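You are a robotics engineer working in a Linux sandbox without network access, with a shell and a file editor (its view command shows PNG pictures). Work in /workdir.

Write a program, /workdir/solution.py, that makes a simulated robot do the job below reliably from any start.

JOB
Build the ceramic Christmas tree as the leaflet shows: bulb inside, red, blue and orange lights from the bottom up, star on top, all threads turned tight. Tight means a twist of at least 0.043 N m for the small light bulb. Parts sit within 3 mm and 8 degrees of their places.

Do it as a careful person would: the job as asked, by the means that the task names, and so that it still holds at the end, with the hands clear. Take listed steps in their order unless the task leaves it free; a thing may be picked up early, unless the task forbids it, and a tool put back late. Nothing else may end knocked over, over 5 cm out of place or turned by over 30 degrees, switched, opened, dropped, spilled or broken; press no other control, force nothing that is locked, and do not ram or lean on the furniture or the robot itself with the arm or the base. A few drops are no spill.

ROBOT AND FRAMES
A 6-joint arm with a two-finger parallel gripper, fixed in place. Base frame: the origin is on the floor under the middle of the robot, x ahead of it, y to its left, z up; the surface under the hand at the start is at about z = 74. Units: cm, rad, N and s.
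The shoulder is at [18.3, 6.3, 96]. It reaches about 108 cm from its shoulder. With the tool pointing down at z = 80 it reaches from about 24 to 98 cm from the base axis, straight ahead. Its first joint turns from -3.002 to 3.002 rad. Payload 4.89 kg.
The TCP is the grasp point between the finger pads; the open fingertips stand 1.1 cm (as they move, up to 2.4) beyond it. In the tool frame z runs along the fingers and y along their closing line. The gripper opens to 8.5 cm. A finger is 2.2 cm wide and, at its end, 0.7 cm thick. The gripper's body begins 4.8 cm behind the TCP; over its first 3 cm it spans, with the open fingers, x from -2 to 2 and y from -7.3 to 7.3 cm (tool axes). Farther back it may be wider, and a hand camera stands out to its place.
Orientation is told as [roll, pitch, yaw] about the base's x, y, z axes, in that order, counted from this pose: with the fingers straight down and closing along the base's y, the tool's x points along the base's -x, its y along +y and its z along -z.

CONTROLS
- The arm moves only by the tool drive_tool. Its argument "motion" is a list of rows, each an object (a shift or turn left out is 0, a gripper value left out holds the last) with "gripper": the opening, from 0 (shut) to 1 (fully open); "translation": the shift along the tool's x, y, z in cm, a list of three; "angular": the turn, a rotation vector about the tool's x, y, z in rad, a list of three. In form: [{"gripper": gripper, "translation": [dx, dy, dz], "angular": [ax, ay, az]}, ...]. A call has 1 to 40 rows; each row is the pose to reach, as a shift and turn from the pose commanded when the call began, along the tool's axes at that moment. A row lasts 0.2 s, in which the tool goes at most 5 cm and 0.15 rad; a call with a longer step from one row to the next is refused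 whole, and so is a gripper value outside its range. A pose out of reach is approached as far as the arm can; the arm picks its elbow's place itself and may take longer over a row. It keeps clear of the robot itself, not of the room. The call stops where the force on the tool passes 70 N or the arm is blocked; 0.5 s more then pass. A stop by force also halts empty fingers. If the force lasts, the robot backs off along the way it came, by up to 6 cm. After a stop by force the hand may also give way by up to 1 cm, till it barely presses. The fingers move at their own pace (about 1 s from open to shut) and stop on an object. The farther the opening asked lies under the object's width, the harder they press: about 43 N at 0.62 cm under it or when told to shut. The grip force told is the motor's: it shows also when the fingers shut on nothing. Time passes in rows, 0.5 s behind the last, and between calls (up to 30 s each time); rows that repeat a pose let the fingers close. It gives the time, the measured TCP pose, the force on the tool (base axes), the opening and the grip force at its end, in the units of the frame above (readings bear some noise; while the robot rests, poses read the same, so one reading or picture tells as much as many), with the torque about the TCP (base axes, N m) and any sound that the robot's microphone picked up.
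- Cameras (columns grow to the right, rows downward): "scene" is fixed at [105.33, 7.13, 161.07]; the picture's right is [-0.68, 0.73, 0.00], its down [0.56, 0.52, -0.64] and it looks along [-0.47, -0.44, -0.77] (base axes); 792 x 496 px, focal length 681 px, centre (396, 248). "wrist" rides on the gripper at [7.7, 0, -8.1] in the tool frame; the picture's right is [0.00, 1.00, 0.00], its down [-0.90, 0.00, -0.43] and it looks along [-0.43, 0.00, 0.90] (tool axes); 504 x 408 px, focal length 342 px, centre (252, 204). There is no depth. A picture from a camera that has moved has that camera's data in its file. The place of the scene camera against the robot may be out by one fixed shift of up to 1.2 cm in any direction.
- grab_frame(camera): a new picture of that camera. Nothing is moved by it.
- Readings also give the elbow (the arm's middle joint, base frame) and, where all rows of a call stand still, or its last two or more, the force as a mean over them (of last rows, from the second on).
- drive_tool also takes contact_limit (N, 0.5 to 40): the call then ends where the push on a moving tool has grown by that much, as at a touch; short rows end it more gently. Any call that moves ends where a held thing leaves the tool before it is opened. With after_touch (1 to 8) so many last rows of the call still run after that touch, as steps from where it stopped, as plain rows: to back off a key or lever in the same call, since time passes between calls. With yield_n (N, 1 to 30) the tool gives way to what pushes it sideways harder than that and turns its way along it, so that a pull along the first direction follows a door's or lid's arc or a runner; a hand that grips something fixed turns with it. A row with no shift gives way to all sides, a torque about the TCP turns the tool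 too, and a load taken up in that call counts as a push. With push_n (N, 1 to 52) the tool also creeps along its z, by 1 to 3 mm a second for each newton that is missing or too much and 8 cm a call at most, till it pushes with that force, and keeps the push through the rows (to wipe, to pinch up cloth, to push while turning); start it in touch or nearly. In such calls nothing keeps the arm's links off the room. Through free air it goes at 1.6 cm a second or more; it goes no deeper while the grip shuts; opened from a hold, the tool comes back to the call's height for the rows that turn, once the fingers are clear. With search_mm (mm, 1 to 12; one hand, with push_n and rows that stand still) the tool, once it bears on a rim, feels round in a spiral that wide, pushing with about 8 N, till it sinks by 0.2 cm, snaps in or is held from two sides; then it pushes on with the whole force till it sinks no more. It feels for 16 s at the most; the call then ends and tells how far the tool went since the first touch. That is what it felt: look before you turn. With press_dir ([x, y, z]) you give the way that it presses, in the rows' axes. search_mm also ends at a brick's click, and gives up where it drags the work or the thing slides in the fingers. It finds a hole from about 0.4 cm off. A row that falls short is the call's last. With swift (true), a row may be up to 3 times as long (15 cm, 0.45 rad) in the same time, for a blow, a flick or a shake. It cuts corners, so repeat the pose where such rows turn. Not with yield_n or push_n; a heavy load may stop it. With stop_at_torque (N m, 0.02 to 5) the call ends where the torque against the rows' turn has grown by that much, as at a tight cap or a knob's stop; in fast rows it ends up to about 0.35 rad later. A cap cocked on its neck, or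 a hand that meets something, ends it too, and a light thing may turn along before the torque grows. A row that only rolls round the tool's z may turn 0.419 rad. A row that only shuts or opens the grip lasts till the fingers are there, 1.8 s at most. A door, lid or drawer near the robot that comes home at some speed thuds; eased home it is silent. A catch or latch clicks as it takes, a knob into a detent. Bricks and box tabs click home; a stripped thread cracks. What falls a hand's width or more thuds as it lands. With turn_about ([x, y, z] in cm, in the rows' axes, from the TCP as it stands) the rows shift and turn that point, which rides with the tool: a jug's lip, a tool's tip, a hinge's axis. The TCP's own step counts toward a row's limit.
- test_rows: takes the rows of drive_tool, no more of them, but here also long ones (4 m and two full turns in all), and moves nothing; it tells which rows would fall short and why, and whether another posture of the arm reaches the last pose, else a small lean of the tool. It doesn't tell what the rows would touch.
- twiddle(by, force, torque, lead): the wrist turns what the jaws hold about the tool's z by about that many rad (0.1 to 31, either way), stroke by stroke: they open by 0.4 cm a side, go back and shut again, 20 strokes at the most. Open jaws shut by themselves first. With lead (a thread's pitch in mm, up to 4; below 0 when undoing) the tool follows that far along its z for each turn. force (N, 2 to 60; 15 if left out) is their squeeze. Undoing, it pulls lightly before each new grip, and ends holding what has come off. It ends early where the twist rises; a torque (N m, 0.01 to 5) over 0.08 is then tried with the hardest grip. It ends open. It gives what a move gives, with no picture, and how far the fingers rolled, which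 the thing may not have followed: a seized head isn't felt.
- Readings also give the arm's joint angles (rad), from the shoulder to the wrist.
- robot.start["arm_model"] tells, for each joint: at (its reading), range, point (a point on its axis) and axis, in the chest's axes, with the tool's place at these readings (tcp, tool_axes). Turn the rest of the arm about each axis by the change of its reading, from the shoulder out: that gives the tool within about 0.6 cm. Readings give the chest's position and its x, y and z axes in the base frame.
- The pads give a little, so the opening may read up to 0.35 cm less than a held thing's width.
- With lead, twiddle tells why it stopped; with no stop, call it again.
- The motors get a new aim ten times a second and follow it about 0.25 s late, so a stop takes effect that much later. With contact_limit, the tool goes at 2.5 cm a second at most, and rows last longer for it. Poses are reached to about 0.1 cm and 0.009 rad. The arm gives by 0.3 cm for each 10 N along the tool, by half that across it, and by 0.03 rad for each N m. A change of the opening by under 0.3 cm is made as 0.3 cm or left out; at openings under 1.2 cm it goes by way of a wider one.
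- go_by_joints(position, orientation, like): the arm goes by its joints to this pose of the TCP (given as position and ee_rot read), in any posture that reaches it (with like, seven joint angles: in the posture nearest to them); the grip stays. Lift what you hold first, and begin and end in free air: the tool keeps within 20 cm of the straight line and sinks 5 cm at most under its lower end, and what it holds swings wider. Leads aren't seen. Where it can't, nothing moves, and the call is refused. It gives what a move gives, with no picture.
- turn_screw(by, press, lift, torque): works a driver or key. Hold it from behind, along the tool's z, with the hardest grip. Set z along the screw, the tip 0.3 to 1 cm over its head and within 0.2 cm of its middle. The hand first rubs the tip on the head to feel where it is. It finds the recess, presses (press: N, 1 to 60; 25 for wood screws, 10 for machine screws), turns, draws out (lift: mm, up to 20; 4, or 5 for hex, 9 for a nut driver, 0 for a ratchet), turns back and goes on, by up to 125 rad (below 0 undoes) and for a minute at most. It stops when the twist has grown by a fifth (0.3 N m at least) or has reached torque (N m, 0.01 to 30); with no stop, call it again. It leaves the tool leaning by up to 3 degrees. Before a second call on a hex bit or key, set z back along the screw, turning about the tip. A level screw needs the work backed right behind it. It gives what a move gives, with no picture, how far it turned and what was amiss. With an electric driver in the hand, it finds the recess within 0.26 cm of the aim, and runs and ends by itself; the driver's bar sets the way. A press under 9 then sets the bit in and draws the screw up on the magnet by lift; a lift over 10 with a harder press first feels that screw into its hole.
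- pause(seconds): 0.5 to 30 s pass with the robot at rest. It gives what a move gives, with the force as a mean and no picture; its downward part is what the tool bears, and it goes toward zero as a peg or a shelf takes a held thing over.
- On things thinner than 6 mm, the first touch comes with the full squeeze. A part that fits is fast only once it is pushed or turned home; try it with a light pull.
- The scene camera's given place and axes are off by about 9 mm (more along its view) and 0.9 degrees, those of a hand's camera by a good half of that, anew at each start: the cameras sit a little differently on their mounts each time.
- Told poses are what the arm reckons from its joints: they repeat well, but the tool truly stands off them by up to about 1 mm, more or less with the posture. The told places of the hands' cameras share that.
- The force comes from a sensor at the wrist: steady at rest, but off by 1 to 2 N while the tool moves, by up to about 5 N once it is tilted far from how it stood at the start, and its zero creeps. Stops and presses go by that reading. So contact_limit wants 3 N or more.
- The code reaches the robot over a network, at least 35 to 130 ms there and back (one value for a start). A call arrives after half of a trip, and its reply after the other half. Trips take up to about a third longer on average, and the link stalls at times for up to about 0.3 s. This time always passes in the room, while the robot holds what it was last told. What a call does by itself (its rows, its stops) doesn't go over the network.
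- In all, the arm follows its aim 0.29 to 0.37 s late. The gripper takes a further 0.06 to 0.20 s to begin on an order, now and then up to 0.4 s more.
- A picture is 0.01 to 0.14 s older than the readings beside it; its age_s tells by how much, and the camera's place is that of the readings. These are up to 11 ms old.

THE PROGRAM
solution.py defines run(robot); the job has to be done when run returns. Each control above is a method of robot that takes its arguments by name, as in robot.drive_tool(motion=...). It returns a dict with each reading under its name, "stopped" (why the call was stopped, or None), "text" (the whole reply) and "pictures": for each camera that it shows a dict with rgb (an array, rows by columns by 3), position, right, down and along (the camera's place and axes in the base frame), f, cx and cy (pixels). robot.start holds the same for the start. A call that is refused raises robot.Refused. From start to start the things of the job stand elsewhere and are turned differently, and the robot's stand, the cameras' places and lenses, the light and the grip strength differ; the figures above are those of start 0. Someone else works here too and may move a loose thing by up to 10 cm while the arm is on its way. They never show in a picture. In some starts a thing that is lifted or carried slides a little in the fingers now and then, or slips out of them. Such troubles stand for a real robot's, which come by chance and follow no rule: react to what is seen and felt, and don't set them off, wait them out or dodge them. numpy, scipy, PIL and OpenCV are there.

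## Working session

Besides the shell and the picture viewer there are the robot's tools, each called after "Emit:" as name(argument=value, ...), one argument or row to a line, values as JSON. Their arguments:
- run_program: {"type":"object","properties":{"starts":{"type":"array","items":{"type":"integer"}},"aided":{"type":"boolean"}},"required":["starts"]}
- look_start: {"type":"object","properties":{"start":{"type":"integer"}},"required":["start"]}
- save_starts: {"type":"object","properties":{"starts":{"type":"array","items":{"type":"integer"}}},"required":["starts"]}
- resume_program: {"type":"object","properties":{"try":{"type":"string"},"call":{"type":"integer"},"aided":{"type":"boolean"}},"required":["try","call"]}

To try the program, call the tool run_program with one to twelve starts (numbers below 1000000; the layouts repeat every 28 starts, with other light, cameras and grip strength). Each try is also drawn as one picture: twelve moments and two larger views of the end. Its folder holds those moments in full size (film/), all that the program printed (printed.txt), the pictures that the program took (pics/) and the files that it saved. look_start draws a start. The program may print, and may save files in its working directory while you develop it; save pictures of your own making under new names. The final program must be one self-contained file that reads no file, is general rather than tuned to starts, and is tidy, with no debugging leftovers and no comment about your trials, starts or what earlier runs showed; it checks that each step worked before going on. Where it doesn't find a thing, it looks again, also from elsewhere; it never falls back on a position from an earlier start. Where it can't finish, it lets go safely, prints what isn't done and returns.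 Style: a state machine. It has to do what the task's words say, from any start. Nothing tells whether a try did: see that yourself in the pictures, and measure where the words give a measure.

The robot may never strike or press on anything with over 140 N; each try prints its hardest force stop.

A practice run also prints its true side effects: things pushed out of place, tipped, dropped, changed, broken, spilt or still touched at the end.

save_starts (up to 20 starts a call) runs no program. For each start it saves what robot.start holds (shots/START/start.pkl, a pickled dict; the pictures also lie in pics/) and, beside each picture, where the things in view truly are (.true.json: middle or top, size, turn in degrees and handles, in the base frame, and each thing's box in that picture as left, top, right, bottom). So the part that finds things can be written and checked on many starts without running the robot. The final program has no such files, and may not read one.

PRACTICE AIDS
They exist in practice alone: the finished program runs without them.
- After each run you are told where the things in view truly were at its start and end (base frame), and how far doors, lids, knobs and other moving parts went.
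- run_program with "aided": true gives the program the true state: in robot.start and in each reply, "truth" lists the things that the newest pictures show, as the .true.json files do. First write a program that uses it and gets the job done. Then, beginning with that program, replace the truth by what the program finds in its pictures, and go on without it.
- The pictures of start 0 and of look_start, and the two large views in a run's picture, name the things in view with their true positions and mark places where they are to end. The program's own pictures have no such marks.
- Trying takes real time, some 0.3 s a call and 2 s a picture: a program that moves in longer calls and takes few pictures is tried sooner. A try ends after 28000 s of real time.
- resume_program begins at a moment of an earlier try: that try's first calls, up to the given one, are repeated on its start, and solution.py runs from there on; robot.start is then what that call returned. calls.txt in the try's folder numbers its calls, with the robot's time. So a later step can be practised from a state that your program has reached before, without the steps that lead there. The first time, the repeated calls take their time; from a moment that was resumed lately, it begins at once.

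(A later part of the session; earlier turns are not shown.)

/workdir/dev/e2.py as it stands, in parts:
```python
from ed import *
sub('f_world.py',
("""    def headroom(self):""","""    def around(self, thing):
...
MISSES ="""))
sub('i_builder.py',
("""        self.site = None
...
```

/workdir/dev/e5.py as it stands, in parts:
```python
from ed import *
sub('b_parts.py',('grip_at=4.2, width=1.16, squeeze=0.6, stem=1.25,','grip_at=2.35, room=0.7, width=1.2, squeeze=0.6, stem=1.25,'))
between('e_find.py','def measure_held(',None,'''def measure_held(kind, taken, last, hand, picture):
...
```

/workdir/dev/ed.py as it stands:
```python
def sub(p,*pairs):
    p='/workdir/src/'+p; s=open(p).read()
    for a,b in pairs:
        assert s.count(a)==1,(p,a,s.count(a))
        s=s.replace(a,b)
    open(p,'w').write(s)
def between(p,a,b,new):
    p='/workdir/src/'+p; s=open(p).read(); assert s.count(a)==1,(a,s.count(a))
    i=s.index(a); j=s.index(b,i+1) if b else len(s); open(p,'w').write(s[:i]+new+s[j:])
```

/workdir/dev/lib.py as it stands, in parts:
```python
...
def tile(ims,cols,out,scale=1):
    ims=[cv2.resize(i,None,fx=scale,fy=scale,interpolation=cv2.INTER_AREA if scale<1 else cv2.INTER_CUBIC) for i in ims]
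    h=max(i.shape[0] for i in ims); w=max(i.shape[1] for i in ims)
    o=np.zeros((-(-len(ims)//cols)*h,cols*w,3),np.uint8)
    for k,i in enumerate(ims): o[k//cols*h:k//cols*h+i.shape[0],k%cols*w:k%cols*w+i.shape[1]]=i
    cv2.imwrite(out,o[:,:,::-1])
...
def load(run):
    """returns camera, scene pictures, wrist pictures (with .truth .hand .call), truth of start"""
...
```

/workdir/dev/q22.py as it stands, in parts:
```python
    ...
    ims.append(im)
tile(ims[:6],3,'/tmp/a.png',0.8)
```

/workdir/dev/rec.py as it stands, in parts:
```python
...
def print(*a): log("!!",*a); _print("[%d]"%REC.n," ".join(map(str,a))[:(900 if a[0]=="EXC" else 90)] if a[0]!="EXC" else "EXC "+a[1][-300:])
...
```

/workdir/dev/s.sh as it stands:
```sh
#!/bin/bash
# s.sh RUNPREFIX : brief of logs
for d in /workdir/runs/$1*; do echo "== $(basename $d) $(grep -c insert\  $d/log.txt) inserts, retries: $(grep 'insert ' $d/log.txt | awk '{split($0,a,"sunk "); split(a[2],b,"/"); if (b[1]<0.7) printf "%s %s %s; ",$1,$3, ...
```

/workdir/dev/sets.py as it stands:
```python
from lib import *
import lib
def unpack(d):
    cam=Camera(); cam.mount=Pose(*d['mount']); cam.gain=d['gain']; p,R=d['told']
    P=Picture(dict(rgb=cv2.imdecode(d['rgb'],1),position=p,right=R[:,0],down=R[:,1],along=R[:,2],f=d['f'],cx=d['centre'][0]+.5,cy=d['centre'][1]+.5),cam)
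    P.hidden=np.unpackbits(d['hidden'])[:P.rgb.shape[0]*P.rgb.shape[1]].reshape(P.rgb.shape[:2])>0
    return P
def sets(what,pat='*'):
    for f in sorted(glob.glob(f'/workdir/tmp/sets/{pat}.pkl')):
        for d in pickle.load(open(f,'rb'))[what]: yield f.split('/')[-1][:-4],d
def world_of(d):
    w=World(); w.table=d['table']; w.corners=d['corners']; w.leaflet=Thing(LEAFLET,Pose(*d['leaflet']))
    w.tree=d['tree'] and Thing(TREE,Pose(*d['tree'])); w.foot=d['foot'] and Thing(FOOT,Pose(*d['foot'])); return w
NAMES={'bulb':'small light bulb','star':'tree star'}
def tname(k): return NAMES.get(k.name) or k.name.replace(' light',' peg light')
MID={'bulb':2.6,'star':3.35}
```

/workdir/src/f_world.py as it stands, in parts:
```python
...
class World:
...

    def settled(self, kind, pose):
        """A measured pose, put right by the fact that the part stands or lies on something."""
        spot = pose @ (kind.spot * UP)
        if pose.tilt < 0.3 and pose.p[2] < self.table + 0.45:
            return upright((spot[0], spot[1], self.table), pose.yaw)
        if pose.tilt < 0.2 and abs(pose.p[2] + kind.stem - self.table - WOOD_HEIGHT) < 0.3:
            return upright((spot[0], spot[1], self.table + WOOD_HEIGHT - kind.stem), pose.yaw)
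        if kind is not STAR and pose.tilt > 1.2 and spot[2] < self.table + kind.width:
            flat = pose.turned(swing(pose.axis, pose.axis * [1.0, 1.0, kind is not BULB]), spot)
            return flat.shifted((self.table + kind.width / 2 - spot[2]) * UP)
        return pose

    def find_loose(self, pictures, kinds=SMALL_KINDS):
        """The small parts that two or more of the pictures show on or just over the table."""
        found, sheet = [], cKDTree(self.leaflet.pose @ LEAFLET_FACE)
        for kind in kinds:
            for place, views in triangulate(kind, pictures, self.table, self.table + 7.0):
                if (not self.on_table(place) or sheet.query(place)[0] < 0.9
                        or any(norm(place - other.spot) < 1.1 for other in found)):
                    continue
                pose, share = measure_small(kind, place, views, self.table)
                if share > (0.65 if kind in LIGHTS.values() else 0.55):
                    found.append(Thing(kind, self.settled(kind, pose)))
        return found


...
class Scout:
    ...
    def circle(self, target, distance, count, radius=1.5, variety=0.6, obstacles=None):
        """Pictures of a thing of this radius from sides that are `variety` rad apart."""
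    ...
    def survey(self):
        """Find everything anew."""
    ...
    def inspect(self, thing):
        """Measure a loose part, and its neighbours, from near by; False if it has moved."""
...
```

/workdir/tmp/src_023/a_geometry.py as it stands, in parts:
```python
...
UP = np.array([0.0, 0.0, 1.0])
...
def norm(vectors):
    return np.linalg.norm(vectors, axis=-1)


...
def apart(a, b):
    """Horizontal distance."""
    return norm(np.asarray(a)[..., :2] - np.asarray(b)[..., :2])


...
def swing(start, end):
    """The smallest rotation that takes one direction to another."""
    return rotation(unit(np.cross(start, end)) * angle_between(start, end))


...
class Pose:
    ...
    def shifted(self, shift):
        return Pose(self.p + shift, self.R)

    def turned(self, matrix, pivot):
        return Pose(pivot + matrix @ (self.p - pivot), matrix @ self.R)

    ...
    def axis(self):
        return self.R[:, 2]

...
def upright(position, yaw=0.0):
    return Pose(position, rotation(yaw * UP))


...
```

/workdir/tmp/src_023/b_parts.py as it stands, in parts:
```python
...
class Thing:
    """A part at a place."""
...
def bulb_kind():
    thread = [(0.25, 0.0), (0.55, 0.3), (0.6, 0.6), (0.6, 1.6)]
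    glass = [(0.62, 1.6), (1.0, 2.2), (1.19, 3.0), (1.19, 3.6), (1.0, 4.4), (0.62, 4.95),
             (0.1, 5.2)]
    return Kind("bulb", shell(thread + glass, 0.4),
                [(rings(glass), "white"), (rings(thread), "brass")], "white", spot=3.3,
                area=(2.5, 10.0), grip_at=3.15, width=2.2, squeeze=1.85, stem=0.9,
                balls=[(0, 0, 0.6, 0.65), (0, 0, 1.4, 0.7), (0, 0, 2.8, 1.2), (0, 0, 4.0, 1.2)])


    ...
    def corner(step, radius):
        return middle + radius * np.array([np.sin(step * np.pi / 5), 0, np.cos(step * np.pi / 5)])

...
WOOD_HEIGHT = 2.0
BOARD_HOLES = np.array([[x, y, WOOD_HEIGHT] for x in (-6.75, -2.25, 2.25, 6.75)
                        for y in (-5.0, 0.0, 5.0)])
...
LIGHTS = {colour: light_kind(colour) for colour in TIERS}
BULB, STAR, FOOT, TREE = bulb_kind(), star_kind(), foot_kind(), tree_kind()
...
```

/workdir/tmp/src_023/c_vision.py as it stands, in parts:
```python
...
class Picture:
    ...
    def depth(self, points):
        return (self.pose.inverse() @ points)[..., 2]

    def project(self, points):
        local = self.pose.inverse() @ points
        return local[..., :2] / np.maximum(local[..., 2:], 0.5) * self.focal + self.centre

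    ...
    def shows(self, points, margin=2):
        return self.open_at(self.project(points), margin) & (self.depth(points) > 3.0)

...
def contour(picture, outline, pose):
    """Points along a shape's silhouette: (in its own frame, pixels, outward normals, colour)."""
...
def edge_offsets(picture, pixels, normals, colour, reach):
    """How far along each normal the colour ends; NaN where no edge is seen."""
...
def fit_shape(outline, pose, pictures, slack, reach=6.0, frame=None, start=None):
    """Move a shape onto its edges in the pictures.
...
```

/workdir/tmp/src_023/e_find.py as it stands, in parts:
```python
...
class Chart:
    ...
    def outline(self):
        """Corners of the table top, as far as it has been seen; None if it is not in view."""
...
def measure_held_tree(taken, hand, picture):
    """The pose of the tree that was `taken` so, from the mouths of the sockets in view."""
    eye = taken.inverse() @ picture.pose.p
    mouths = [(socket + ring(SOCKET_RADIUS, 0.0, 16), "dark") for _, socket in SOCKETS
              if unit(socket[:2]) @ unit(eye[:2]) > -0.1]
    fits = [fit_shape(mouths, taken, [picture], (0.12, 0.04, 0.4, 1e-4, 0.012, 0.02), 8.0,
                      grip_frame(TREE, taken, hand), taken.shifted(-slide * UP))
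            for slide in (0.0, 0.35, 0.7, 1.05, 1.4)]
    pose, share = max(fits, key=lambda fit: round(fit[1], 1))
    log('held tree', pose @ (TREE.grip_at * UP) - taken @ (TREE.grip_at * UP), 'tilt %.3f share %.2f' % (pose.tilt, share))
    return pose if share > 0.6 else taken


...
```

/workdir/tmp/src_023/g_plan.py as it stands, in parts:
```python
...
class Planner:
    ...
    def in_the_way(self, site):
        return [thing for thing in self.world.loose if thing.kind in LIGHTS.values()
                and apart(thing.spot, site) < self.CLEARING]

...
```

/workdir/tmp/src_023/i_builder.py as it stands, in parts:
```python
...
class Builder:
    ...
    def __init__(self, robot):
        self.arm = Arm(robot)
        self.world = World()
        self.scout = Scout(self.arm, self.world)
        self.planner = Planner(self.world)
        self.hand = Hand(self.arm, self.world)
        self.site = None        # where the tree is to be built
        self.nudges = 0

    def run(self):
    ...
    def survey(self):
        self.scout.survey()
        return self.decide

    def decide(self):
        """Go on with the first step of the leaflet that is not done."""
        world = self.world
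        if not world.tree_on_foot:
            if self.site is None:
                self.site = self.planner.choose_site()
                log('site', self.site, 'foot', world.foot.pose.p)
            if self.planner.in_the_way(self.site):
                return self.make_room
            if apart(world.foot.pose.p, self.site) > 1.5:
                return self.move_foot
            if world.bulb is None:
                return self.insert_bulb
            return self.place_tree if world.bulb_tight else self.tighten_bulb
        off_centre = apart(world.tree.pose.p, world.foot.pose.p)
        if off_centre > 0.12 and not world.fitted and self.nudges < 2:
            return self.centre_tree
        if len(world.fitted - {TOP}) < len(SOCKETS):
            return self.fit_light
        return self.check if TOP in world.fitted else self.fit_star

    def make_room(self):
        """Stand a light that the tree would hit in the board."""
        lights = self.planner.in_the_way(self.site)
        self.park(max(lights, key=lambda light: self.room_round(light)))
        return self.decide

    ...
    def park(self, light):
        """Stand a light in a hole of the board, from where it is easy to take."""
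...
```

```bash
cd /workdir/dev && cat > q23.py <<'E'
from sets import *
res={}; ims=[]; shares=[]
for run,d in sets('loose'):
    if len(d['pics'])!=2: continue
    T=[t for t in d['truth'] if t['name']=='small light bulb' and t['tilt']>80]
    if not T: continue
    pics=[unpack(p) for p in d['pics']]; c=np.array(T[0]['centre'])
    if max(P.depth(c) for P in pics)>26 or not all(P.shows(c,30) for P in pics): continue
    w=world_of(d); f=w.find_loose(pics,[BULB])
    if not f: continue
    pose,share=fit_shape(BULB.outline,f[0].pose,pics,(.2,.2,.2,.1,.1,.1),4.0); shares.append(share)
    print(run,d['n'],'share %.2f'%share,pose@(2.6*UP)-c,'axis z %.2f'%pose.axis[2])
    for P in pics:
        for pts,px,nr,col in contour(P,BULB.outline,pose):
            off=edge_offsets(P,px,nr,col,5.0)*P.depth(c)/P.focal
            for p,o in zip(pts,off):
                if np.isfinite(o): res.setdefault((col,round(p[2]/0.25)*0.25),[]).append(o)
        u=P.project(c).astype(int); im=cv2.resize(P.rgb[max(u[1]-55,0):u[1]+55,max(u[0]-55,0):u[0]+55],None,fx=3,fy=3,interpolation=cv2.INTER_CUBIC)
        for _,px,_,_ in contour(P,BULB.outline,pose):
            for q in px: cv2.circle(im,tuple(np.round((q-np.maximum(u-55,0)+.5)*3).astype(int)),1,(255,0,255),-1)
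        ims.append(im)
for k in sorted(res): print(k,len(res[k]),'%.2f'%np.median(res[k]),'sd %.2f'%np.std(res[k]))
tile(ims[:8],4,'/tmp/a.png',0.8)
E
python q23.py
```

```text
019_start0 146 share 0.92 [ 0.05  0.06 -0.02] axis z -0.06
019_start17 138 share 0.85 [ 0.02 -0.06  0.02] axis z -0.05
019_start23 139 share 0.94 [-0.15 -0.06  0.02] axis z -0.03
019_start25 101 share 0.85 [ 0.07 -0.09  0.06] axis z -0.02
019_start4 132 share 0.74 [-0.03  0.03  0.03] axis z -0.03
019_start8 119 share 0.92 [-0.    0.01 -0.  ] axis z -0.06
020_start10 114 share 0.83 [-0.1  -0.02 -0.03] axis z -0.01
020_start10 171 share 0.81 [-0.02 -0.06  0.02] axis z -0.03
020_start10 235 share 0.84 [-0.   -0.06 -0.09] axis z -0.02
020_start10 287 share 0.77 [-0.02 -0.09 -0.06] axis z -0.03
020_start11 76 share 0.84 [ 0.05  0.07 -0.08] axis z -0.00
020_start18 100 share 0.83 [0.05 0.   0.  ] axis z -0.03
020_start18 136 share 0.92 [ 0.03  0.04 -0.04] axis z -0.02
020_start18 196 share 0.79 [ 0.11  0.04 -0.02] axis z -0.02
020_start3 113 share 0.90 [ 0.12 -0.11 -0.01] axis z -0.01
020_start3 130 share 0.88 [ 0.15 -0.1  -0.03] axis z -0.01
020_start3 168 share 0.82 [ 0.13 -0.12 -0.01] axis z -0.03
020_start3 185 share 0.79 [ 0.23 -0.19 -0.04] axis z -0.05
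020_start3 225 share 0.85 [ 0.2  -0.14 -0.08] axis z -0.03
020_start3 242 share 0.80 [ 0.11 -0.1  -0.02] axis z -0.01
020_start6 109 share 0.88 [-0.01 -0.04  0.02] axis z -0.03
020_start6 148 share 0.92 [ 0.01 -0.03 -0.01] axis z -0.03
020_start7 76 share 0.88 [ 0.04 -0.07 -0.02] axis z -0.01
020_start7 131 share 0.79 [ 0.04  0.02 -0.09] axis z -0.02
020_start9 54 share 0.83 [-0.11 -0.01 -0.  ] axis z -0.01
('brass', 0.0) 320 -0.02 sd 0.03
('brass', 0.25) 297 -0.01 sd 0.03
('brass', 0.5) 201 -0.04 sd 0.02
('brass', 0.75) 197 -0.06 sd 0.02
('brass', 1.0) 187 -0.06 sd 0.02
('brass', 1.25) 200 -0.06 sd 0.02
('brass', 1.5) 574 -0.03 sd 0.08
('white', 1.5) 348 -0.07 sd 0.06
('white', 1.75) 178 -0.05 sd 0.02
('white', 2.0) 201 -0.06 sd 0.01
('white', 2.25) 211 -0.06 sd 0.02
('white', 2.5) 183 -0.04 sd 0.01
('white', 2.75) 174 -0.03 sd 0.01
('white', 3.0) 177 -0.08 sd 0.02
('white', 3.25) 180 -0.08 sd 0.01
('white', 3.5) 212 -0.08 sd 0.01
('white', 3.75) 162 -0.07 sd 0.01
('white', 4.0) 178 -0.07 sd 0.01
('white', 4.25) 164 -0.07 sd 0.02
('white', 4.5) 250 -0.06 sd 0.02
('white', 4.75) 201 -0.05 sd 0.02
('white', 5.0) 390 -0.03 sd 0.03
('white', 5.25) 113 -0.04 sd 0.02
```

View /tmp/a.png

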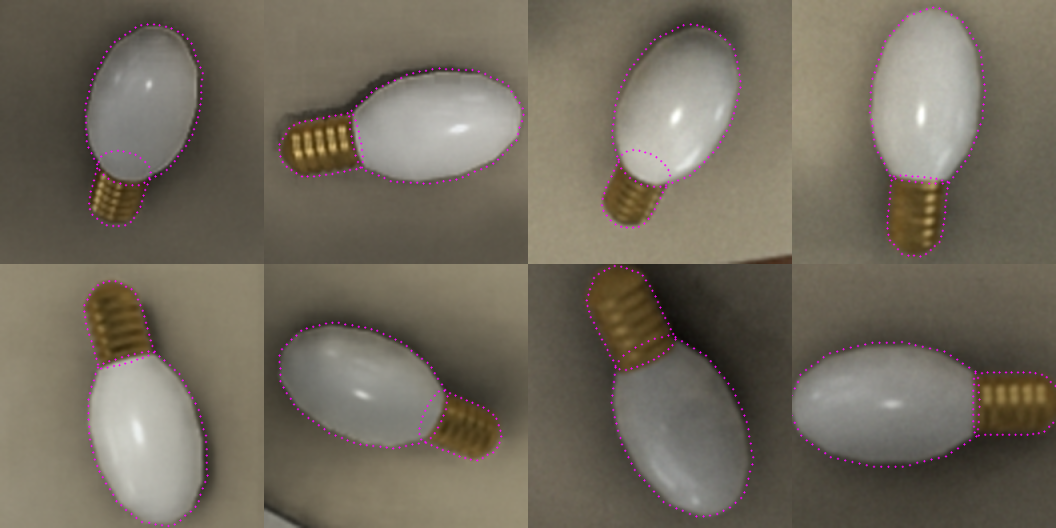

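```bash
cd /workdir/dev && cat > e3.py <<'E'
from ed import *
sub('b_parts.py',
("""    thread = [(0.25, 0.0), (0.55, 0.3), (0.6, 0.6), (0.6, 1.6)]
    glass = [(0.62, 1.6), (1.0, 2.2), (1.19, 3.0), (1.19, 3.6), (1.0, 4.4), (0.62, 4.95),
             (0.1, 5.2)]
""","""    thread = [(0.23, 0.02), (0.5, 0.3), (0.54, 0.6), (0.54, 1.6)]
    glass = [(0.57, 1.63), (0.94, 2.2), (1.06, 2.65), (1.11, 3.1), (1.11, 3.5), (1.03, 4.0),
             (0.93, 4.38), (0.59, 4.92), (0.1, 5.16)]
"""))
between('f_world.py',"    def settled(self, kind, pose):","    def find_loose(",'''    def settled(self, kind, pose):
        """A measured pose, put right by the fact that the part stands or lies on something."""
        spot = pose @ (kind.spot * UP)
        if pose.tilt < 0.3 and pose.p[2] < self.table + 0.45:
            return upright((spot[0], spot[1], self.table), pose.yaw)
        if pose.tilt < 0.2 and self.in_hole(Thing(kind, pose)):
            return upright((spot[0], spot[1], self.table + WOOD_HEIGHT - kind.stem), pose.yaw)
        if kind is not STAR and pose.tilt > 1.2 and spot[2] < self.table + kind.width:
            flat = pose.turned(swing(pose.axis, pose.axis * [1.0, 1.0, kind is not BULB]), spot)
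            return flat.shifted((self.table + kind.width / 2 - spot[2]) * UP)
        return pose

    def in_hole(self, thing):
        """Whether the stem of a small part is in a hole of the board or of a block."""
        mouths = [*(self.board.pose @ BOARD_HOLES),
                  *(block.pose @ (WOOD_HEIGHT * UP) for block in self.blocks)]
        return norm(np.array(mouths) - thing.pose @ (thing.kind.stem * UP)).min() < 0.45

    def perched(self):
        """Lights that lean on something, and may fall at a touch."""
        return [thing for thing in self.loose if thing.kind in LIGHTS.values()
                and 0.1 < thing.pose.tilt < 0.9 and not self.in_hole(thing)]

''')
sub('i_builder.py',
("""        self.scout.survey()
        return self.decide
""","""        self.scout.survey()
        if self.site is not None and apart(self.world.foot.pose.p, self.site) > 1.5:
            self.site = None
        return self.decide
"""),
("""            if self.planner.in_the_way(self.site):
""","""            if world.perched() and not self.secured:
                return self.secure_light
            if self.planner.in_the_way(self.site):
"""),
("""    def make_room(self):
""","""    def secure_light(self):
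        \"\"\"Stand a light that leans on something in the board, before it falls into a corner.\"\"\"
        light = self.world.perched()[0]
        self.secured = True
        if self.scout.inspect(light) and light in self.world.perched():
            self.park(light)
        return self.decide

    def make_room(self):
"""),
("""        self.nudges = 0
""","""        self.nudges, self.secured = 0, False
"""))
E
python e3.py; cat > q24.py <<'E'
import pickle,glob,json
for s in (2,10,20,26):
    for f in glob.glob(f'/workdir/shots/{s}/**/*.true.json',recursive=True):
        T=json.load(open(f)); T=T if isinstance(T,list) else T.get('things',T)
        for t in T:
            if 'peg light' in t['name'] and 'holder' not in t['name'] and t['centre'][2]>76.2 or 'board' in t['name'] or 'light holder' in t['name']: print(s,t['name'],t['centre'],t.get('tilt'),t.get('turn',t.get('yaw')))
E
python q24.py | sort -u; sed -i 's/w=World(); w.table/w=World(); w.board=Thing(BOARD,Pose()); w.table/' sets.py; python q23.py | grep share | awk '{printf "%s ",$4}'; cd ..; python dev/build.py dev/rec.py
```

```text
10 blue peg light [42.1, -54.3, 76.7] 4 127.0
2 red peg light [47.0, -51.0, 76.7] 2 -146.0
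20 orange peg light [38.3, -61.4, 76.6] 10 87.0
26 orange peg light [53.0, -40.3, 76.8] 16 -165.0
0.89 0.88 0.93 0.89 0.84 0.90 0.89 0.94 0.87 0.83 0.88 0.89 0.94 0.87 0.89 0.89 0.85 0.85 0.92 0.81 0.89 0.91 0.89 0.83 0.84 2415 lines
```

Emit:
run_program(
  starts=[20],
  aided=true,
)

```text
start 20: the program ran to its end; ended at 1188 s after 540 calls; force stops 0; side effects: none; picture: runs/024_start20/film.png
truly, at the start (base frame, cm): ceramic tree foot middle [65.2, -60.9, 76.8], turned -173.0 degrees; ceramic tree middle [87.1, -53.7, 83.9], turned 168.0 degrees; red peg light middle [54.3, -58.6, 75.9], turned -18.0 degrees; red peg light middle [52.4, -63.8, 75.9], turned 30.0 degrees; red peg light middle [49.0, -74.5, 75.9], turned -41.0 degrees; red peg light middle [20.9, -62.8, 75.9], turned -58.0 degrees; blue peg light middle [20.9, -51.5, 75.9], turned 2.0 degrees; blue peg light middle [50.1, -57.7, 75.9], turned -11.0 degrees; blue peg light middle [51.9, -46.9, 75.9], turned -62.0 degrees; blue peg light middle [60.2, -45.3, 75.9], turned 162.0 degrees; orange peg light middle [38.3, -61.4, 76.6], turned 87.0 degrees; orange peg light middle [62.1, -74.6, 75.9], turned -52.0 degrees; orange peg light middle [45.3, -43.0, 75.9], turned 131.0 degrees; orange peg light middle [28.6, -78.8, 75.9], turned -90.0 degrees; tree star middle [42.3, -68.0, 78.1], turned 152.0 degrees; small light bulb middle [19.9, -39.7, 75.1], turned -58.0 degrees
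truly, at the end (base frame, cm): ceramic tree foot middle [62.8, -49.4, 76.8], turned -159.0 degrees; ceramic tree middle [62.8, -49.5, 87.5], turned 151.0 degrees; red peg light middle [66.9, -42.2, 81.9], turned -126.0 degrees; red peg light middle [70.0, -53.5, 81.9], turned -117.0 degrees; red peg light middle [55.5, -45.4, 81.9], turned -9.0 degrees; red peg light middle [58.7, -56.8, 81.9], turned 92.0 degrees; blue peg light middle [56.5, -48.7, 86.9], turned 85.0 degrees; blue peg light middle [63.5, -43.2, 86.9], turned -40.0 degrees; blue peg light middle [62.0, -55.7, 86.9], turned 90.0 degrees; blue peg light middle [69.0, -50.2, 86.9], turned -13.0 degrees; orange peg light middle [64.0, -53.7, 91.5], turned -168.0 degrees; orange peg light middle [67.0, -48.3, 91.5], turned -160.0 degrees; orange peg light middle [61.5, -45.2, 91.5], turned 114.0 degrees; orange peg light middle [58.5, -50.7, 91.5], turned 3.0 degrees; tree star middle [62.7, -49.5, 99.6], turned 151.0 degrees; peg light holder middle [36.4, -53.5, 75.0], turned 178.0 degrees
[540] The tree is built.
cpu 99 calls 540
```

Emit:
run_program(
  starts=[18,13,15,16,19,21,22,24,26,27],
  aided=true,
)

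```text
start 18: the program ran to its end; ended at 1052 s after 485 calls; force stops 0; side effects: none; picture: runs/025_start18/film.png
truly, at the start (base frame, cm): ceramic tree foot middle [70.5, -51.7, 76.8], turned 177.0 degrees; ceramic tree middle [92.6, -53.9, 83.9], turned 88.0 degrees; red peg light middle [38.0, -68.6, 75.9], turned 71.0 degrees; red peg light middle [61.6, -38.3, 75.9], turned -25.0 degrees; red peg light middle [50.3, -69.3, 75.9], turned 109.0 degrees; red peg light middle [69.1, -61.8, 75.9], turned -155.0 degrees; blue peg light middle [39.9, -76.9, 75.9], turned 156.0 degrees; blue peg light middle [60.9, -34.5, 75.9], turned 102.0 degrees; blue peg light middle [71.3, -71.4, 75.9], turned 56.0 degrees; blue peg light middle [55.8, -35.6, 75.9], turned -96.0 degrees; orange peg light middle [41.7, -70.6, 75.9], turned 154.0 degrees; orange peg light middle [60.4, -65.6, 75.9], turned 172.0 degrees; orange peg light middle [58.7, -43.9, 75.9], turned 55.0 degrees; orange peg light middle [50.3, -32.4, 75.9], turned 111.0 degrees; tree star middle [45.0, -63.1, 78.1], turned 171.0 degrees; small light bulb middle [26.7, -48.9, 75.1], turned -83.0 degrees
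truly, at the end (base frame, cm): ceramic tree foot middle [64.2, -51.0, 76.8], turned 177.0 degrees; ceramic tree middle [64.3, -50.9, 87.5], turned 60.0 degrees; red peg light middle [57.1, -46.7, 81.9], turned 131.0 degrees; red peg light middle [60.1, -58.1, 81.9], turned 79.0 degrees; red peg light middle [68.5, -43.7, 81.9], turned 56.0 degrees; red peg light middle [71.5, -55.1, 81.9], turned -83.0 degrees; blue peg light middle [63.5, -57.2, 86.9], turned -58.0 degrees; blue peg light middle [58.0, -50.1, 86.9], turned 139.0 degrees; blue peg light middle [65.2, -44.6, 86.9], turned 3.0 degrees; blue peg light middle [70.6, -51.7, 86.9], turned 143.0 degrees; orange peg light middle [63.1, -46.6, 91.5], turned 146.0 degrees; orange peg light middle [68.6, -49.8, 91.5], turned 62.0 degrees; orange peg light middle [65.4, -55.2, 91.5], turned -169.0 degrees; orange peg light middle [60.0, -52.1, 91.5], turned 170.0 degrees; tree star middle [64.3, -50.9, 99.6], turned 164.0 degrees; peg light holder middle [41.5, -48.5, 75.0], turned -180.0 degrees
[485] The tree is built.
cpu 76 calls 485

start 13: the program ran to its end; ended at 983 s after 441 calls; force stops 0; side effects: none; picture: runs/025_start13/film.png
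truly, at the start (base frame, cm): ceramic tree foot middle [61.1, -55.9, 76.8], turned -57.0 degrees; ceramic tree middle [87.3, -50.9, 83.9], turned 55.0 degrees; red peg light middle [39.5, -61.0, 75.9], turned -91.0 degrees; red peg light middle [15.9, -41.8, 75.9], turned 164.0 degrees; red peg light middle [61.2, -43.1, 75.9], turned -69.0 degrees; red peg light middle [46.8, -40.7, 75.9], turned 178.0 degrees; blue peg light middle [50.8, -39.6, 75.9], turned 38.0 degrees; blue peg light middle [39.1, -80.6, 75.9], turned -77.0 degrees; blue peg light middle [46.1, -54.5, 75.9], turned -157.0 degrees; blue peg light middle [43.3, -34.3, 75.9], turned -144.0 degrees; orange peg light middle [16.8, -49.3, 75.9], turned -134.0 degrees; orange peg light middle [38.7, -33.1, 75.9], turned -130.0 degrees; orange peg light middle [47.2, -44.4, 75.9], turned 21.0 degrees; orange peg light middle [42.8, -60.1, 75.9], turned 173.0 degrees; tree star middle [44.0, -74.7, 78.1], turned 174.0 degrees; small light bulb middle [20.8, -33.7, 75.1], turned 152.0 degrees
truly, at the end (base frame, cm): ceramic tree foot middle [57.7, -55.5, 76.8], turned -62.0 degrees; ceramic tree middle [57.7, -55.6, 87.5], turned 61.0 degrees; red peg light middle [61.8, -48.3, 81.9], turned -165.0 degrees; red peg light middle [65.0, -59.6, 81.9], turned 40.0 degrees; red peg light middle [53.7, -62.8, 81.9], turned 37.0 degrees; red peg light middle [50.4, -51.5, 81.9], turned -162.0 degrees; blue peg light middle [51.5, -54.8, 86.9], turned 88.0 degrees; blue peg light middle [64.0, -56.3, 86.9], turned 176.0 degrees; blue peg light middle [57.0, -61.8, 86.9], turned -41.0 degrees; blue peg light middle [58.5, -49.3, 86.9], turned 176.0 degrees; orange peg light middle [53.4, -56.7, 91.5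], turned -29.0 degrees; orange peg light middle [61.9, -54.4, 91.5], turned 133.0 degrees; orange peg light middle [58.9, -59.8, 91.5], turned -177.0 degrees; orange peg light middle [56.5, -51.4, 91.5], turned 166.0 degrees; tree star middle [57.7, -55.6, 99.6], turned 151.0 degrees; tree leaflet middle [77.1, -82.3, 87.3], turned -173.0 degrees
[441] The tree is built.
cpu 85 calls 441

start 15: the program ran to its end; ended at 1042 s after 476 calls; force stops 0; side effects: none; picture: runs/025_start15/film.png
truly, at the start (base frame, cm): ceramic tree foot middle [78.1, -48.1, 76.8], turned -147.0 degrees; ceramic tree middle [101.6, -40.5, 83.9], turned -91.0 degrees; red peg light middle [72.8, -28.5, 75.9], turned -131.0 degrees; red peg light middle [36.7, -51.0, 75.9], turned -61.0 degrees; red peg light middle [37.7, -30.6, 75.9], turned 4.0 degrees; red peg light middle [39.8, -55.8, 75.9], turned 23.0 degrees; blue peg light middle [79.9, -33.1, 75.9], turned -106.0 degrees; blue peg light middle [59.7, -74.1, 75.9], turned -94.0 degrees; blue peg light middle [39.8, -66.6, 75.9], turned -29.0 degrees; blue peg light middle [60.8, -33.1, 75.9], turned -144.0 degrees; orange peg light middle [52.4, -29.2, 75.9], turned -13.0 degrees; orange peg light middle [37.3, -46.0, 75.9], turned -105.0 degrees; orange peg light middle [67.9, -30.5, 75.9], turned 81.0 degrees; orange peg light middle [64.3, -55.1, 75.9], turned 2.0 degrees; tree star middle [57.6, -57.0, 78.1], turned -158.0 degrees; small light bulb middle [68.9, -66.3, 75.1], turned -12.0 degrees
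truly, at the end (base frame, cm): ceramic tree foot middle [70.2, -45.0, 76.8], turned -155.0 degrees; ceramic tree middle [70.1, -44.9, 87.5], turned -105.0 degrees; red peg light middle [78.1, -47.1, 81.9], turned 62.0 degrees; red peg light middle [62.0, -42.8, 81.9], turned 91.0 degrees; red peg light middle [68.0, -53.0, 81.9], turned 147.0 degrees; red peg light middle [72.2, -36.9, 81.9], turned 64.0 degrees; blue peg light middle [76.4, -44.1, 86.9], turned 115.0 degrees; blue peg light middle [69.2, -38.7, 86.9], turned -109.0 degrees; blue peg light middle [63.8, -45.8, 86.9], turned 147.0 degrees; blue peg light middle [70.9, -51.2, 86.9], turned -2.0 degrees; orange peg light middle [72.3, -48.8, 91.5], turned 151.0 degrees; orange peg light middle [67.9, -41.1, 91.5], turned -8.0 degrees; orange peg light middle [73.9, -42.7, 91.5], turned -35.0 degrees; orange peg light middle [66.2, -47.2, 91.5], turned 20.0 degrees; tree star middle [70.1, -44.9, 99.6], turned 165.0 degrees; star holder middle [57.6, -57.0, 75.0], turned -158.0 degrees
[476] The tree is built.
cpu 69 calls 476

start 16: the program ran to its end; ended at 481 s after 204 calls; force stops 0; side effects: none; picture: runs/025_start16/film.png
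truly, at the start (base frame, cm): ceramic tree foot middle [67.3, -58.2, 76.8], turned -144.0 degrees; ceramic tree middle [91.3, -49.8, 83.9], turned -75.0 degrees; red peg light middle [71.0, -37.2, 75.9], turned -41.0 degrees; red peg light middle [29.6, -40.0, 75.9], turned -62.0 degrees; red peg light middle [45.5, -67.3, 75.9], turned 5.0 degrees; red peg light middle [77.4, -45.1, 75.9], turned 26.0 degrees; blue peg light middle [47.9, -72.5, 75.9], turned -62.0 degrees; blue peg light middle [53.5, -39.4, 75.9], turned 25.0 degrees; blue peg light middle [65.1, -43.3, 75.9], turned -174.0 degrees; blue peg light middle [43.0, -62.0, 75.9], turned -150.0 degrees; orange peg light middle [37.5, -31.6, 75.9], turned -9.0 degrees; orange peg light middle [47.9, -33.1, 75.9], turned -3.0 degrees; orange peg light middle [67.7, -72.3, 75.9], turned 169.0 degrees; orange peg light middle [41.0, -36.2, 75.9], turned -53.0 degrees; tree star middle [51.6, -65.0, 78.1], turned -170.0 degrees; small light bulb middle [26.4, -60.6, 75.1], turned -48.0 degrees
truly, at the end (base frame, cm): ceramic tree foot middle [71.1, -40.9, 76.8], turned -133.0 degrees; ceramic tree middle [87.5, -53.9, 83.9], turned -73.0 degrees; red peg light middle [48.3, -48.5, 76.7], turned 173.0 degrees; red peg light middle [29.6, -40.0, 75.9], turned -62.0 degrees; red peg light middle [45.5, -67.3, 75.9], turned 5.0 degrees; red peg light middle [48.2, -53.5, 76.7], turned -131.0 degrees; blue peg light middle [47.9, -72.5, 75.9], turned -62.0 degrees; blue peg light middle [53.5, -39.4, 75.9], turned 25.0 degrees; blue peg light middle [39.3, -53.5, 76.7], turned 49.0 degrees; blue peg light middle [43.0, -62.0, 75.9], turned -150.0 degrees; orange peg light middle [37.5, -31.6, 75.9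], turned -9.0 degrees; orange peg light middle [47.9, -33.1, 75.9], turned -3.0 degrees; orange peg light middle [67.7, -72.3, 75.9], turned 169.0 degrees; orange peg light middle [41.0, -36.2, 75.9], turned -53.0 degrees; tree star middle [51.6, -65.0, 78.1], turned -170.0 degrees; small light bulb middle [26.4, -60.6, 75.1], turned -48.0 degrees
[61] make_room: the red light is not where it was
[155] insert_bulb: the bulb is not to be seen
[179] secure_light: the blue light is not where it was
[203] insert_bulb: no place to look from
[204] Not done: bulb screwed tight, tree on its foot, red light (place 1), red light (place 2), 
cpu 112 calls 204

start 19: the program ran to its end; ended at 1014 s after 461 calls; force stops 0; side effects: none; picture: runs/025_start19/film.png
truly, at the start (base frame, cm): ceramic tree foot middle [58.0, -40.1, 76.8], turned -82.0 degrees; ceramic tree middle [84.4, -39.7, 83.9], turned -59.0 degrees; red peg light middle [33.5, -67.3, 75.9], turned 148.0 degrees; red peg light middle [35.6, -57.2, 75.9], turned 77.0 degrees; red peg light middle [66.6, -51.1, 75.9], turned -21.0 degrees; red peg light middle [24.5, -66.4, 75.9], turned -173.0 degrees; blue peg light middle [58.8, -55.6, 75.9], turned -48.0 degrees; blue peg light middle [46.9, -45.4, 75.9], turned -65.0 degrees; blue peg light middle [16.8, -68.8, 75.9], turned 112.0 degrees; blue peg light middle [35.5, -61.0, 75.9], turned 18.0 degrees; orange peg light middle [19.5, -28.4, 75.9], turned 69.0 degrees; orange peg light middle [55.4, -50.8, 75.9], turned 168.0 degrees; orange peg light middle [45.4, -42.2, 75.9], turned -172.0 degrees; orange peg light middle [48.2, -65.6, 75.9], turned 156.0 degrees; tree star middle [43.7, -58.6, 78.1], turned 161.0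 degrees; small light bulb middle [56.9, -61.4, 75.1], turned -129.0 degrees
truly, at the end (base frame, cm): ceramic tree foot middle [58.0, -40.1, 76.8], turned -95.0 degrees; ceramic tree middle [58.0, -40.1, 87.5], turned -30.0 degrees; red peg light middle [50.8, -35.9, 81.9], turned -163.0 degrees; red peg light middle [62.2, -32.9, 81.9], turned 36.0 degrees; red peg light middle [53.8, -47.3, 81.9], turned -12.0 degrees; red peg light middle [65.1, -44.2, 81.9], turned 67.0 degrees; blue peg light middle [64.2, -40.9, 86.9], turned 158.0 degrees; blue peg light middle [57.2, -46.4, 86.9], turned -39.0 degrees; blue peg light middle [51.7, -39.2, 86.9], turned -155.0 degrees; blue peg light middle [58.8, -33.8, 86.9], turned -1.0 degrees; orange peg light middle [62.3, -38.9, 91.5], turned 140.0 degrees; orange peg light middle [59.1, -44.3, 91.5], turned -31.0 degrees; orange peg light middle [56.8, -35.8, 91.5], turned 157.0 degrees; orange peg light middle [53.7, -41.2, 91.5], turned -122.0 degrees; tree star middle [57.9, -40.0, 99.6], turned 150.0 degrees; star holder middle [43.7, -58.6, 75.0], turned 161.0 degrees
[461] The tree is built.
cpu 78 calls 461

start 21: the program ran to its end; ended at 994 s after 435 calls; force stops 0; side effects: none; picture: runs/025_start21/film.png
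truly, at the start (base frame, cm): ceramic tree foot middle [60.8, -53.6, 76.8], turned -82.0 degrees; ceramic tree middle [90.5, -48.9, 83.9], turned -175.0 degrees; red peg light middle [40.4, -28.7, 75.9], turned -6.0 degrees; red peg light middle [37.8, -32.1, 75.9], turned 46.0 degrees; red peg light middle [54.9, -34.2, 75.9], turned 63.0 degrees; red peg light middle [33.5, -27.4, 75.9], turned -56.0 degrees; blue peg light middle [71.4, -29.9, 75.9], turned -6.0 degrees; blue peg light middle [62.6, -42.3, 75.9], turned -34.0 degrees; blue peg light middle [48.6, -76.3, 75.9], turned 115.0 degrees; blue peg light middle [72.3, -40.6, 75.9], turned -8.0 degrees; orange peg light middle [22.8, -47.0, 75.9], turned -102.0 degrees; orange peg light middle [54.6, -41.6, 75.9], turned -175.0 degrees; orange peg light middle [75.8, -51.1, 75.9], turned 116.0 degrees; orange peg light middle [61.2, -36.3, 75.9], turned 21.0 degrees; tree star middle [46.2, -56.8, 78.1], turned -175.0 degrees; small light bulb middle [48.8, -30.7, 75.1], turned 148.0 degrees
truly, at the end (base frame, cm): ceramic tree foot middle [60.7, -53.5, 76.8], turned -87.0 degrees; ceramic tree middle [60.9, -53.6, 87.5], turned 151.0 degrees; red peg light middle [56.8, -60.8, 81.9], turned 110.0 degrees; red peg light middle [65.0, -46.4, 81.9], turned -7.0 degrees; red peg light middle [53.6, -49.5, 81.9], turned 78.0 degrees; red peg light middle [68.2, -57.7, 81.9], turned -158.0 degrees; blue peg light middle [54.7, -52.9, 86.9], turned 20.0 degrees; blue peg light middle [61.7, -47.4, 86.9], turned 86.0 degrees; blue peg light middle [67.2, -54.4, 86.9], turned -150.0 degrees; orange peg light middle [56.7, -54.8, 91.5], turned 71.0 degrees; orange peg light middle [65.2, -52.4, 91.5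], turned 76.0 degrees; orange peg light middle [59.7, -49.3, 91.5], turned 97.0 degrees; orange peg light middle [62.1, -57.8, 91.5], turned 172.0 degrees; tree star middle [60.9, -53.6, 99.6], turned 161.0 degrees; tree leaflet middle [79.7, -75.8, 87.3], turned 172.0 degrees; star holder middle [46.2, -56.8, 75.0], turned -175.0 degrees
[435] The tree is built.
cpu 79 calls 435

start 22: the program ran to its end; ended at 1071 s after 476 calls; force stops 0; side effects: none; picture: runs/025_start22/film.png
truly, at the start (base frame, cm): ceramic tree foot middle [62.7, -44.1, 76.8], turned 114.0 degrees; ceramic tree middle [87.5, -57.6, 83.9], turned -178.0 degrees; red peg light middle [27.8, -62.2, 75.9], turned 103.0 degrees; red peg light middle [68.8, -60.2, 75.9], turned 163.0 degrees; red peg light middle [53.1, -58.4, 75.9], turned 36.0 degrees; red peg light middle [49.9, -66.2, 75.9], turned 77.0 degrees; blue peg light middle [43.6, -39.0, 75.9], turned -36.0 degrees; blue peg light middle [28.8, -82.3, 75.9], turned -83.0 degrees; blue peg light middle [74.8, -56.5, 75.9], turned 82.0 degrees; blue peg light middle [43.7, -52.4, 75.9], turned 74.0 degrees; orange peg light middle [18.1, -52.3, 75.9], turned -166.0 degrees; orange peg light middle [33.2, -40.3, 75.9], turned 4.0 degrees; orange peg light middle [45.0, -69.1, 75.9], turned 55.0 degrees; orange peg light middle [44.8, -43.4, 75.9], turned 117.0 degrees; tree star middle [35.3, -68.7, 78.1], turned -177.0 degrees; small light bulb middle [58.7, -60.5, 75.1], turned 153.0 degrees
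truly, at the end (base frame, cm): ceramic tree middle [62.6, -44.3, 87.5], turned 149.0 degrees; red peg light middle [69.8, -48.5, 81.9], turned 173.0 degrees; red peg light middle [58.4, -51.4, 81.9], turned -115.0 degrees; red peg light middle [55.5, -40.0, 81.9], turned 61.0 degrees; red peg light middle [66.9, -37.1, 81.9], turned 23.0 degrees; blue peg light middle [61.7, -50.6, 86.9], turned 101.0 degrees; blue peg light middle [56.4, -43.4, 86.9], turned -13.0 degrees; blue peg light middle [63.6, -38.0, 86.9], turned -51.0 degrees; blue peg light middle [68.9, -45.1, 86.9], turned -35.0 degrees; orange peg light middle [61.6, -40.0, 91.5], turned -151.0 degrees; orange peg light middle [63.7, -48.6, 91.5], turned 177.0 degrees; orange peg light middle [66.9, -43.2, 91.5], turned -44.0 degrees; orange peg light middle [58.3, -45.3, 91.5], turned -173.0 degrees; tree star middle [62.6, -44.2, 99.6], turned 149.0 degrees
[476] The tree is built.
cpu 85 calls 476

start 24: the program ran to its end; ended at 1015 s after 443 calls; force stops 0; side effects: none; picture: runs/025_start24/film.png
truly, at the start (base frame, cm): ceramic tree foot middle [67.6, -42.4, 76.8], turned 92.0 degrees; ceramic tree middle [75.8, -64.5, 83.9], turned -96.0 degrees; red peg light middle [33.7, -39.0, 75.9], turned -4.0 degrees; red peg light middle [34.5, -87.8, 75.9], turned 162.0 degrees; red peg light middle [45.5, -42.4, 75.9], turned -31.0 degrees; red peg light middle [56.5, -49.1, 75.9], turned 15.0 degrees; blue peg light middle [16.5, -41.4, 75.9], turned 77.0 degrees; blue peg light middle [60.0, -57.0, 75.9], turned 38.0 degrees; blue peg light middle [43.4, -61.9, 75.9], turned 166.0 degrees; blue peg light middle [18.9, -50.6, 75.9], turned 163.0 degrees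; orange peg light middle [15.6, -58.9, 75.9], turned 145.0 degrees; orange peg light middle [31.9, -81.8, 75.9], turned 18.0 degrees; orange peg light middle [39.9, -39.3, 75.9], turned -4.0 degrees; orange peg light middle [44.4, -50.2, 75.9], turned -160.0 degrees; tree star middle [38.7, -70.7, 78.1], turned 178.0 degrees; small light bulb middle [14.5, -71.6, 75.1], turned -24.0 degrees
truly, at the end (base frame, cm): ceramic tree foot middle [67.5, -42.4, 76.8], turned 91.0 degrees; ceramic tree middle [67.5, -42.5, 87.5], turned -104.0 degrees; red peg light middle [69.5, -34.4, 81.9], turned -41.0 degrees; red peg light middle [75.4, -44.5, 81.9], turned 46.0 degrees; red peg light middle [65.4, -50.6, 81.9], turned 101.0 degrees; red peg light middle [59.4, -40.4, 81.9], turned 23.0 degrees; blue peg light middle [68.3, -48.7, 86.9], turned -62.0 degrees; blue peg light middle [73.6, -41.6, 86.9], turned -77.0 degrees; blue peg light middle [66.6, -36.2, 86.9], turned 151.0 degrees; blue peg light middle [61.2, -43.4, 86.9], turned -99.0 degrees; orange peg light middle [63.6, -44.7, 91.5], turned -83.0 degrees; orange peg light middle [71.2, -40.2, 91.5], turned -53.0 degrees; orange peg light middle [69.7, -46.2, 91.5], turned -176.0 degrees; orange peg light middle [65.2, -38.7, 91.5], turned -152.0 degrees; tree star middle [67.4, -42.5, 99.6], turned 166.0 degrees
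[443] The tree is built.
cpu 72 calls 443

start 26: the program ran to its end; ended at 1166 s after 516 calls; force stops 0; side effects: none; picture: runs/025_start26/film.png
truly, at the start (base frame, cm): ceramic tree foot middle [77.6, -45.7, 76.8], turned -87.0 degrees; ceramic tree middle [102.5, -46.0, 83.9], turned 123.0 degrees; red peg light middle [29.1, -38.3, 75.9], turned 177.0 degrees; red peg light middle [70.2, -57.8, 75.9], turned 176.0 degrees; red peg light middle [41.7, -64.7, 75.9], turned -88.0 degrees; red peg light middle [71.6, -26.8, 75.9], turned -159.0 degrees; blue peg light middle [64.0, -45.5, 75.9], turned -129.0 degrees; blue peg light middle [51.1, -60.1, 75.9], turned 132.0 degrees; blue peg light middle [79.7, -30.6, 75.9], turned -124.0 degrees; blue peg light middle [67.3, -36.4, 75.9], turned 118.0 degrees; orange peg light middle [51.7, -52.6, 75.9], turned -120.0 degrees; orange peg light middle [59.4, -42.8, 75.9], turned -60.0 degrees; orange peg light middle [53.0, -40.3, 76.8], turned -165.0 degrees; orange peg light middle [80.3, -61.7, 75.9], turned -8.0 degrees; tree star middle [58.5, -59.4, 78.1], turned 153.0 degrees; small light bulb middle [58.1, -28.4, 75.1], turned 147.0 degrees
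truly, at the end (base frame, cm): ceramic tree middle [71.3, -43.1, 87.5], turned 75.0 degrees; red peg light middle [63.2, -41.0, 81.9], turned -118.0 degrees; red peg light middle [79.4, -45.2, 81.9], turned 31.0 degrees; red peg light middle [73.4, -35.1, 81.9], turned -119.0 degrees; red peg light middle [69.3, -51.2, 81.9], turned -50.0 degrees; blue peg light middle [72.2, -49.4, 86.9], turned 16.0 degrees; blue peg light middle [70.5, -36.8, 86.9], turned 117.0 degrees; blue peg light middle [65.0, -44.0, 86.9], turned -61.0 degrees; blue peg light middle [77.5, -42.2, 86.9], turned -37.0 degrees; orange peg light middle [67.5, -45.4, 91.5], turned -34.0 degrees; orange peg light middle [73.6, -46.9, 91.5], turned 82.0 degrees; orange peg light middle [75.1, -40.8, 91.5], turned -9.0 degrees; orange peg light middle [69.1, -39.3, 91.5], turned -41.0 degrees; tree star middle [71.3, -43.0, 99.6], turned 166.0 degrees; star holder middle [58.5, -59.4, 75.0], turned 153.0 degrees; peg light holder middle [46.0, -40.8, 75.0], turned -177.0 degrees
[189] fit_light: a red light is not to be seen
[516] The tree is built.
cpu 94 calls 516

start 27: the program ran to its end; ended at 616 s after 256 calls; force stops 0; side effects: tree body is still touched; picture: runs/025_start27/film.png
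truly, at the start (base frame, cm): ceramic tree foot middle [62.6, -56.7, 76.8], turned -177.0 degrees; ceramic tree middle [87.9, -54.3, 83.9], turned -28.0 degrees; red peg light middle [51.5, -60.1, 75.9], turned -1.0 degrees; red peg light middle [40.1, -75.2, 75.9], turned -87.0 degrees; red peg light middle [49.7, -56.7, 75.9], turned 95.0 degrees; red peg light middle [20.0, -50.1, 75.9], turned 117.0 degrees; blue peg light middle [24.6, -64.3, 75.9], turned -32.0 degrees; blue peg light middle [44.0, -39.1, 75.9], turned -20.0 degrees; blue peg light middle [58.7, -46.5, 75.9], turned -178.0 degrees; blue peg light middle [63.9, -43.4, 75.9], turned 133.0 degrees; orange peg light middle [22.9, -75.7, 75.9], turned 20.0 degrees; orange peg light middle [50.8, -51.7, 75.9], turned -127.0 degrees; orange peg light middle [35.0, -44.4, 75.9], turned -55.0 degrees; orange peg light middle [20.6, -58.7, 75.9], turned -85.0 degrees; tree star middle [42.1, -67.7, 78.1], turned 168.0 degrees; small light bulb middle [41.1, -80.3, 75.1], turned 36.0 degrees
truly, at the end (base frame, cm): ceramic tree foot middle [63.3, -51.1, 76.8], turned -169.0 degrees; ceramic tree middle [74.5, -38.9, 97.1], turned -8.0 degrees; red peg light middle [51.5, -60.1, 75.9], turned -1.0 degrees; red peg light middle [40.1, -75.2, 75.9], turned -87.0 degrees; red peg light middle [49.7, -56.7, 75.9], turned 95.0 degrees; red peg light middle [20.0, -50.1, 75.9], turned 117.0 degrees; blue peg light middle [24.6, -64.3, 75.9], turned -32.0 degrees; blue peg light middle [44.0, -39.1, 75.9], turned -20.0 degrees; blue peg light middle [38.7, -53.6, 76.7], turned 159.0 degrees; blue peg light middle [29.8, -53.5, 76.7], turned 99.0 degrees; orange peg light middle [22.9, -75.7, 75.9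], turned 20.0 degrees; orange peg light middle [50.8, -51.7, 75.9], turned -127.0 degrees; orange peg light middle [35.0, -44.4, 75.9], turned -55.0 degrees; orange peg light middle [20.6, -58.7, 75.9], turned -85.0 degrees; tree star middle [42.1, -67.7, 78.1], turned 168.0 degrees; small light bulb middle [63.3, -51.1, 80.7], turned 143.0 degrees
[231] place_tree: the tree does not keep still in the fingers
[234] put_away: the tree met something on its way down
[237] recover: the tree met something on its way down
[240] put_away: the tree met something on its way down
[243] recover: the tree met something on its way down
[246] put_away: the tree met something on its way down
[249] recover: the tree met something on its way down
[252] put_away: the tree met something on its way down
[255] give_up: the tree met something on its way down
[256] Not done: tree on its foot, red light (place 1), red light (place 2), red light (place 3),
cpu 41 calls 256
```

```bash
cd /workdir && cp -r src tmp/src_025
cd dev; ./s.sh 025 150 | grep -v "site\|is built"; python tr.py 025 | cut -c1-130 | grep -v "^=="
```

```text
== 025_start13 15 inserts, retries: 
[145] tree on foot [ 0.11 -0.05  3.54] tilt 0.001
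== 025_start15 16 inserts, retries: [236] red 0.29; 
[144] tree on foot [ 0.14 -0.14  3.56] tilt 0.001
[170] tree on foot [ 0.03 -0.09  3.56] tilt 0.002
== 025_start16 3 inserts, retries: 
[61] !! make_room: the red light is not where it was
[155] !! insert_bulb: the bulb is not to be seen
[179] !! secure_light: the blue light is not where it was
[203] !! insert_bulb: no place to look from
[204] !! Not done: bulb screwed tight, tree on its foot, red light (place 1), red light (place 2), red light (place 3), red light (place 4), blue ligh
== 025_start18 16 inserts, retries: 
[185] tree on foot [ 0.11 -0.    3.59] tilt 0.002
== 025_start19 16 inserts, retries: 
[160] tree on foot [ 0.01 -0.04  3.56] tilt 0.001
== 025_start21 16 inserts, retries: 
[147] tree on foot [0.03 0.05 3.58] tilt 0.001
== 025_start22 15 inserts, retries: 
[143] tree on foot [0.1  0.09 3.56] tilt 0.002
[169] tree on foot [ 0.02 -0.02  3.57] tilt 0.001
== 025_start24 15 inserts, retries: 
[148] tree on foot [ 0.02 -0.03  3.57] tilt 0.002
== 025_start26 17 inserts, retries: 
[189] tree on foot [ 0.06 -0.09  3.54] tilt 0.001
[189] !! fit_light: a red light is not to be seen
== 025_start27 8 inserts, retries: [184] tree -0.47; [193] tree -0.48; [205] tree -0.48; [214] tree -0.56; [222] tree -0.54; 
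[231] !! place_tree: the tree does not keep still in the fingers
[234] !! put_away: the tree met something on its way down
[237] !! recover: the tree met something on its way down
[240] !! put_away: the tree met something on its way down
[243] !! recover: the tree met something on its way down
[246] !! put_away: the tree met something on its way down
[249] !! recover: the tree met something on its way down
[252] !! put_away: the tree met something on its way down
[255] !! give_up: the tree met something on its way down
[256] !! Not done: tree on its foot, red light (place 1), red light (place 2), red light (place 3), red light (place 4), blue light (place 5), blue li
   [169] new ceramic tree [ 87.5 -53.9  83.9] tilt 0
   [167] slide ceramic tree [0.41 0.   0.22] world [-0.06  0.12 -0.45] tilt 1 op 2.61
   [129] slide ceramic tree [0.29 0.11 0.3 ] world [ 0.09  0.1  -0.41] tilt 0 op 2.63
   [176] slide ceramic tree [0.92 0.08 1.16] world [-0.03  0.12 -1.48] tilt 0 op 2.59
   [178] slide ceramic tree [-0.03 -0.2   0.12] world [-0.06 -0.21 -0.08] tilt 1 op 2.48
   [184] slide ceramic tree [ 0.15  0.16 -0.01] world [ 0.01  0.21 -0.08] tilt 0 op 2.43
   [256] slide ceramic tree [-4.36  0.01  1.76] world [ 3.77 -2.23 -1.72] tilt 6 op 2.43
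```

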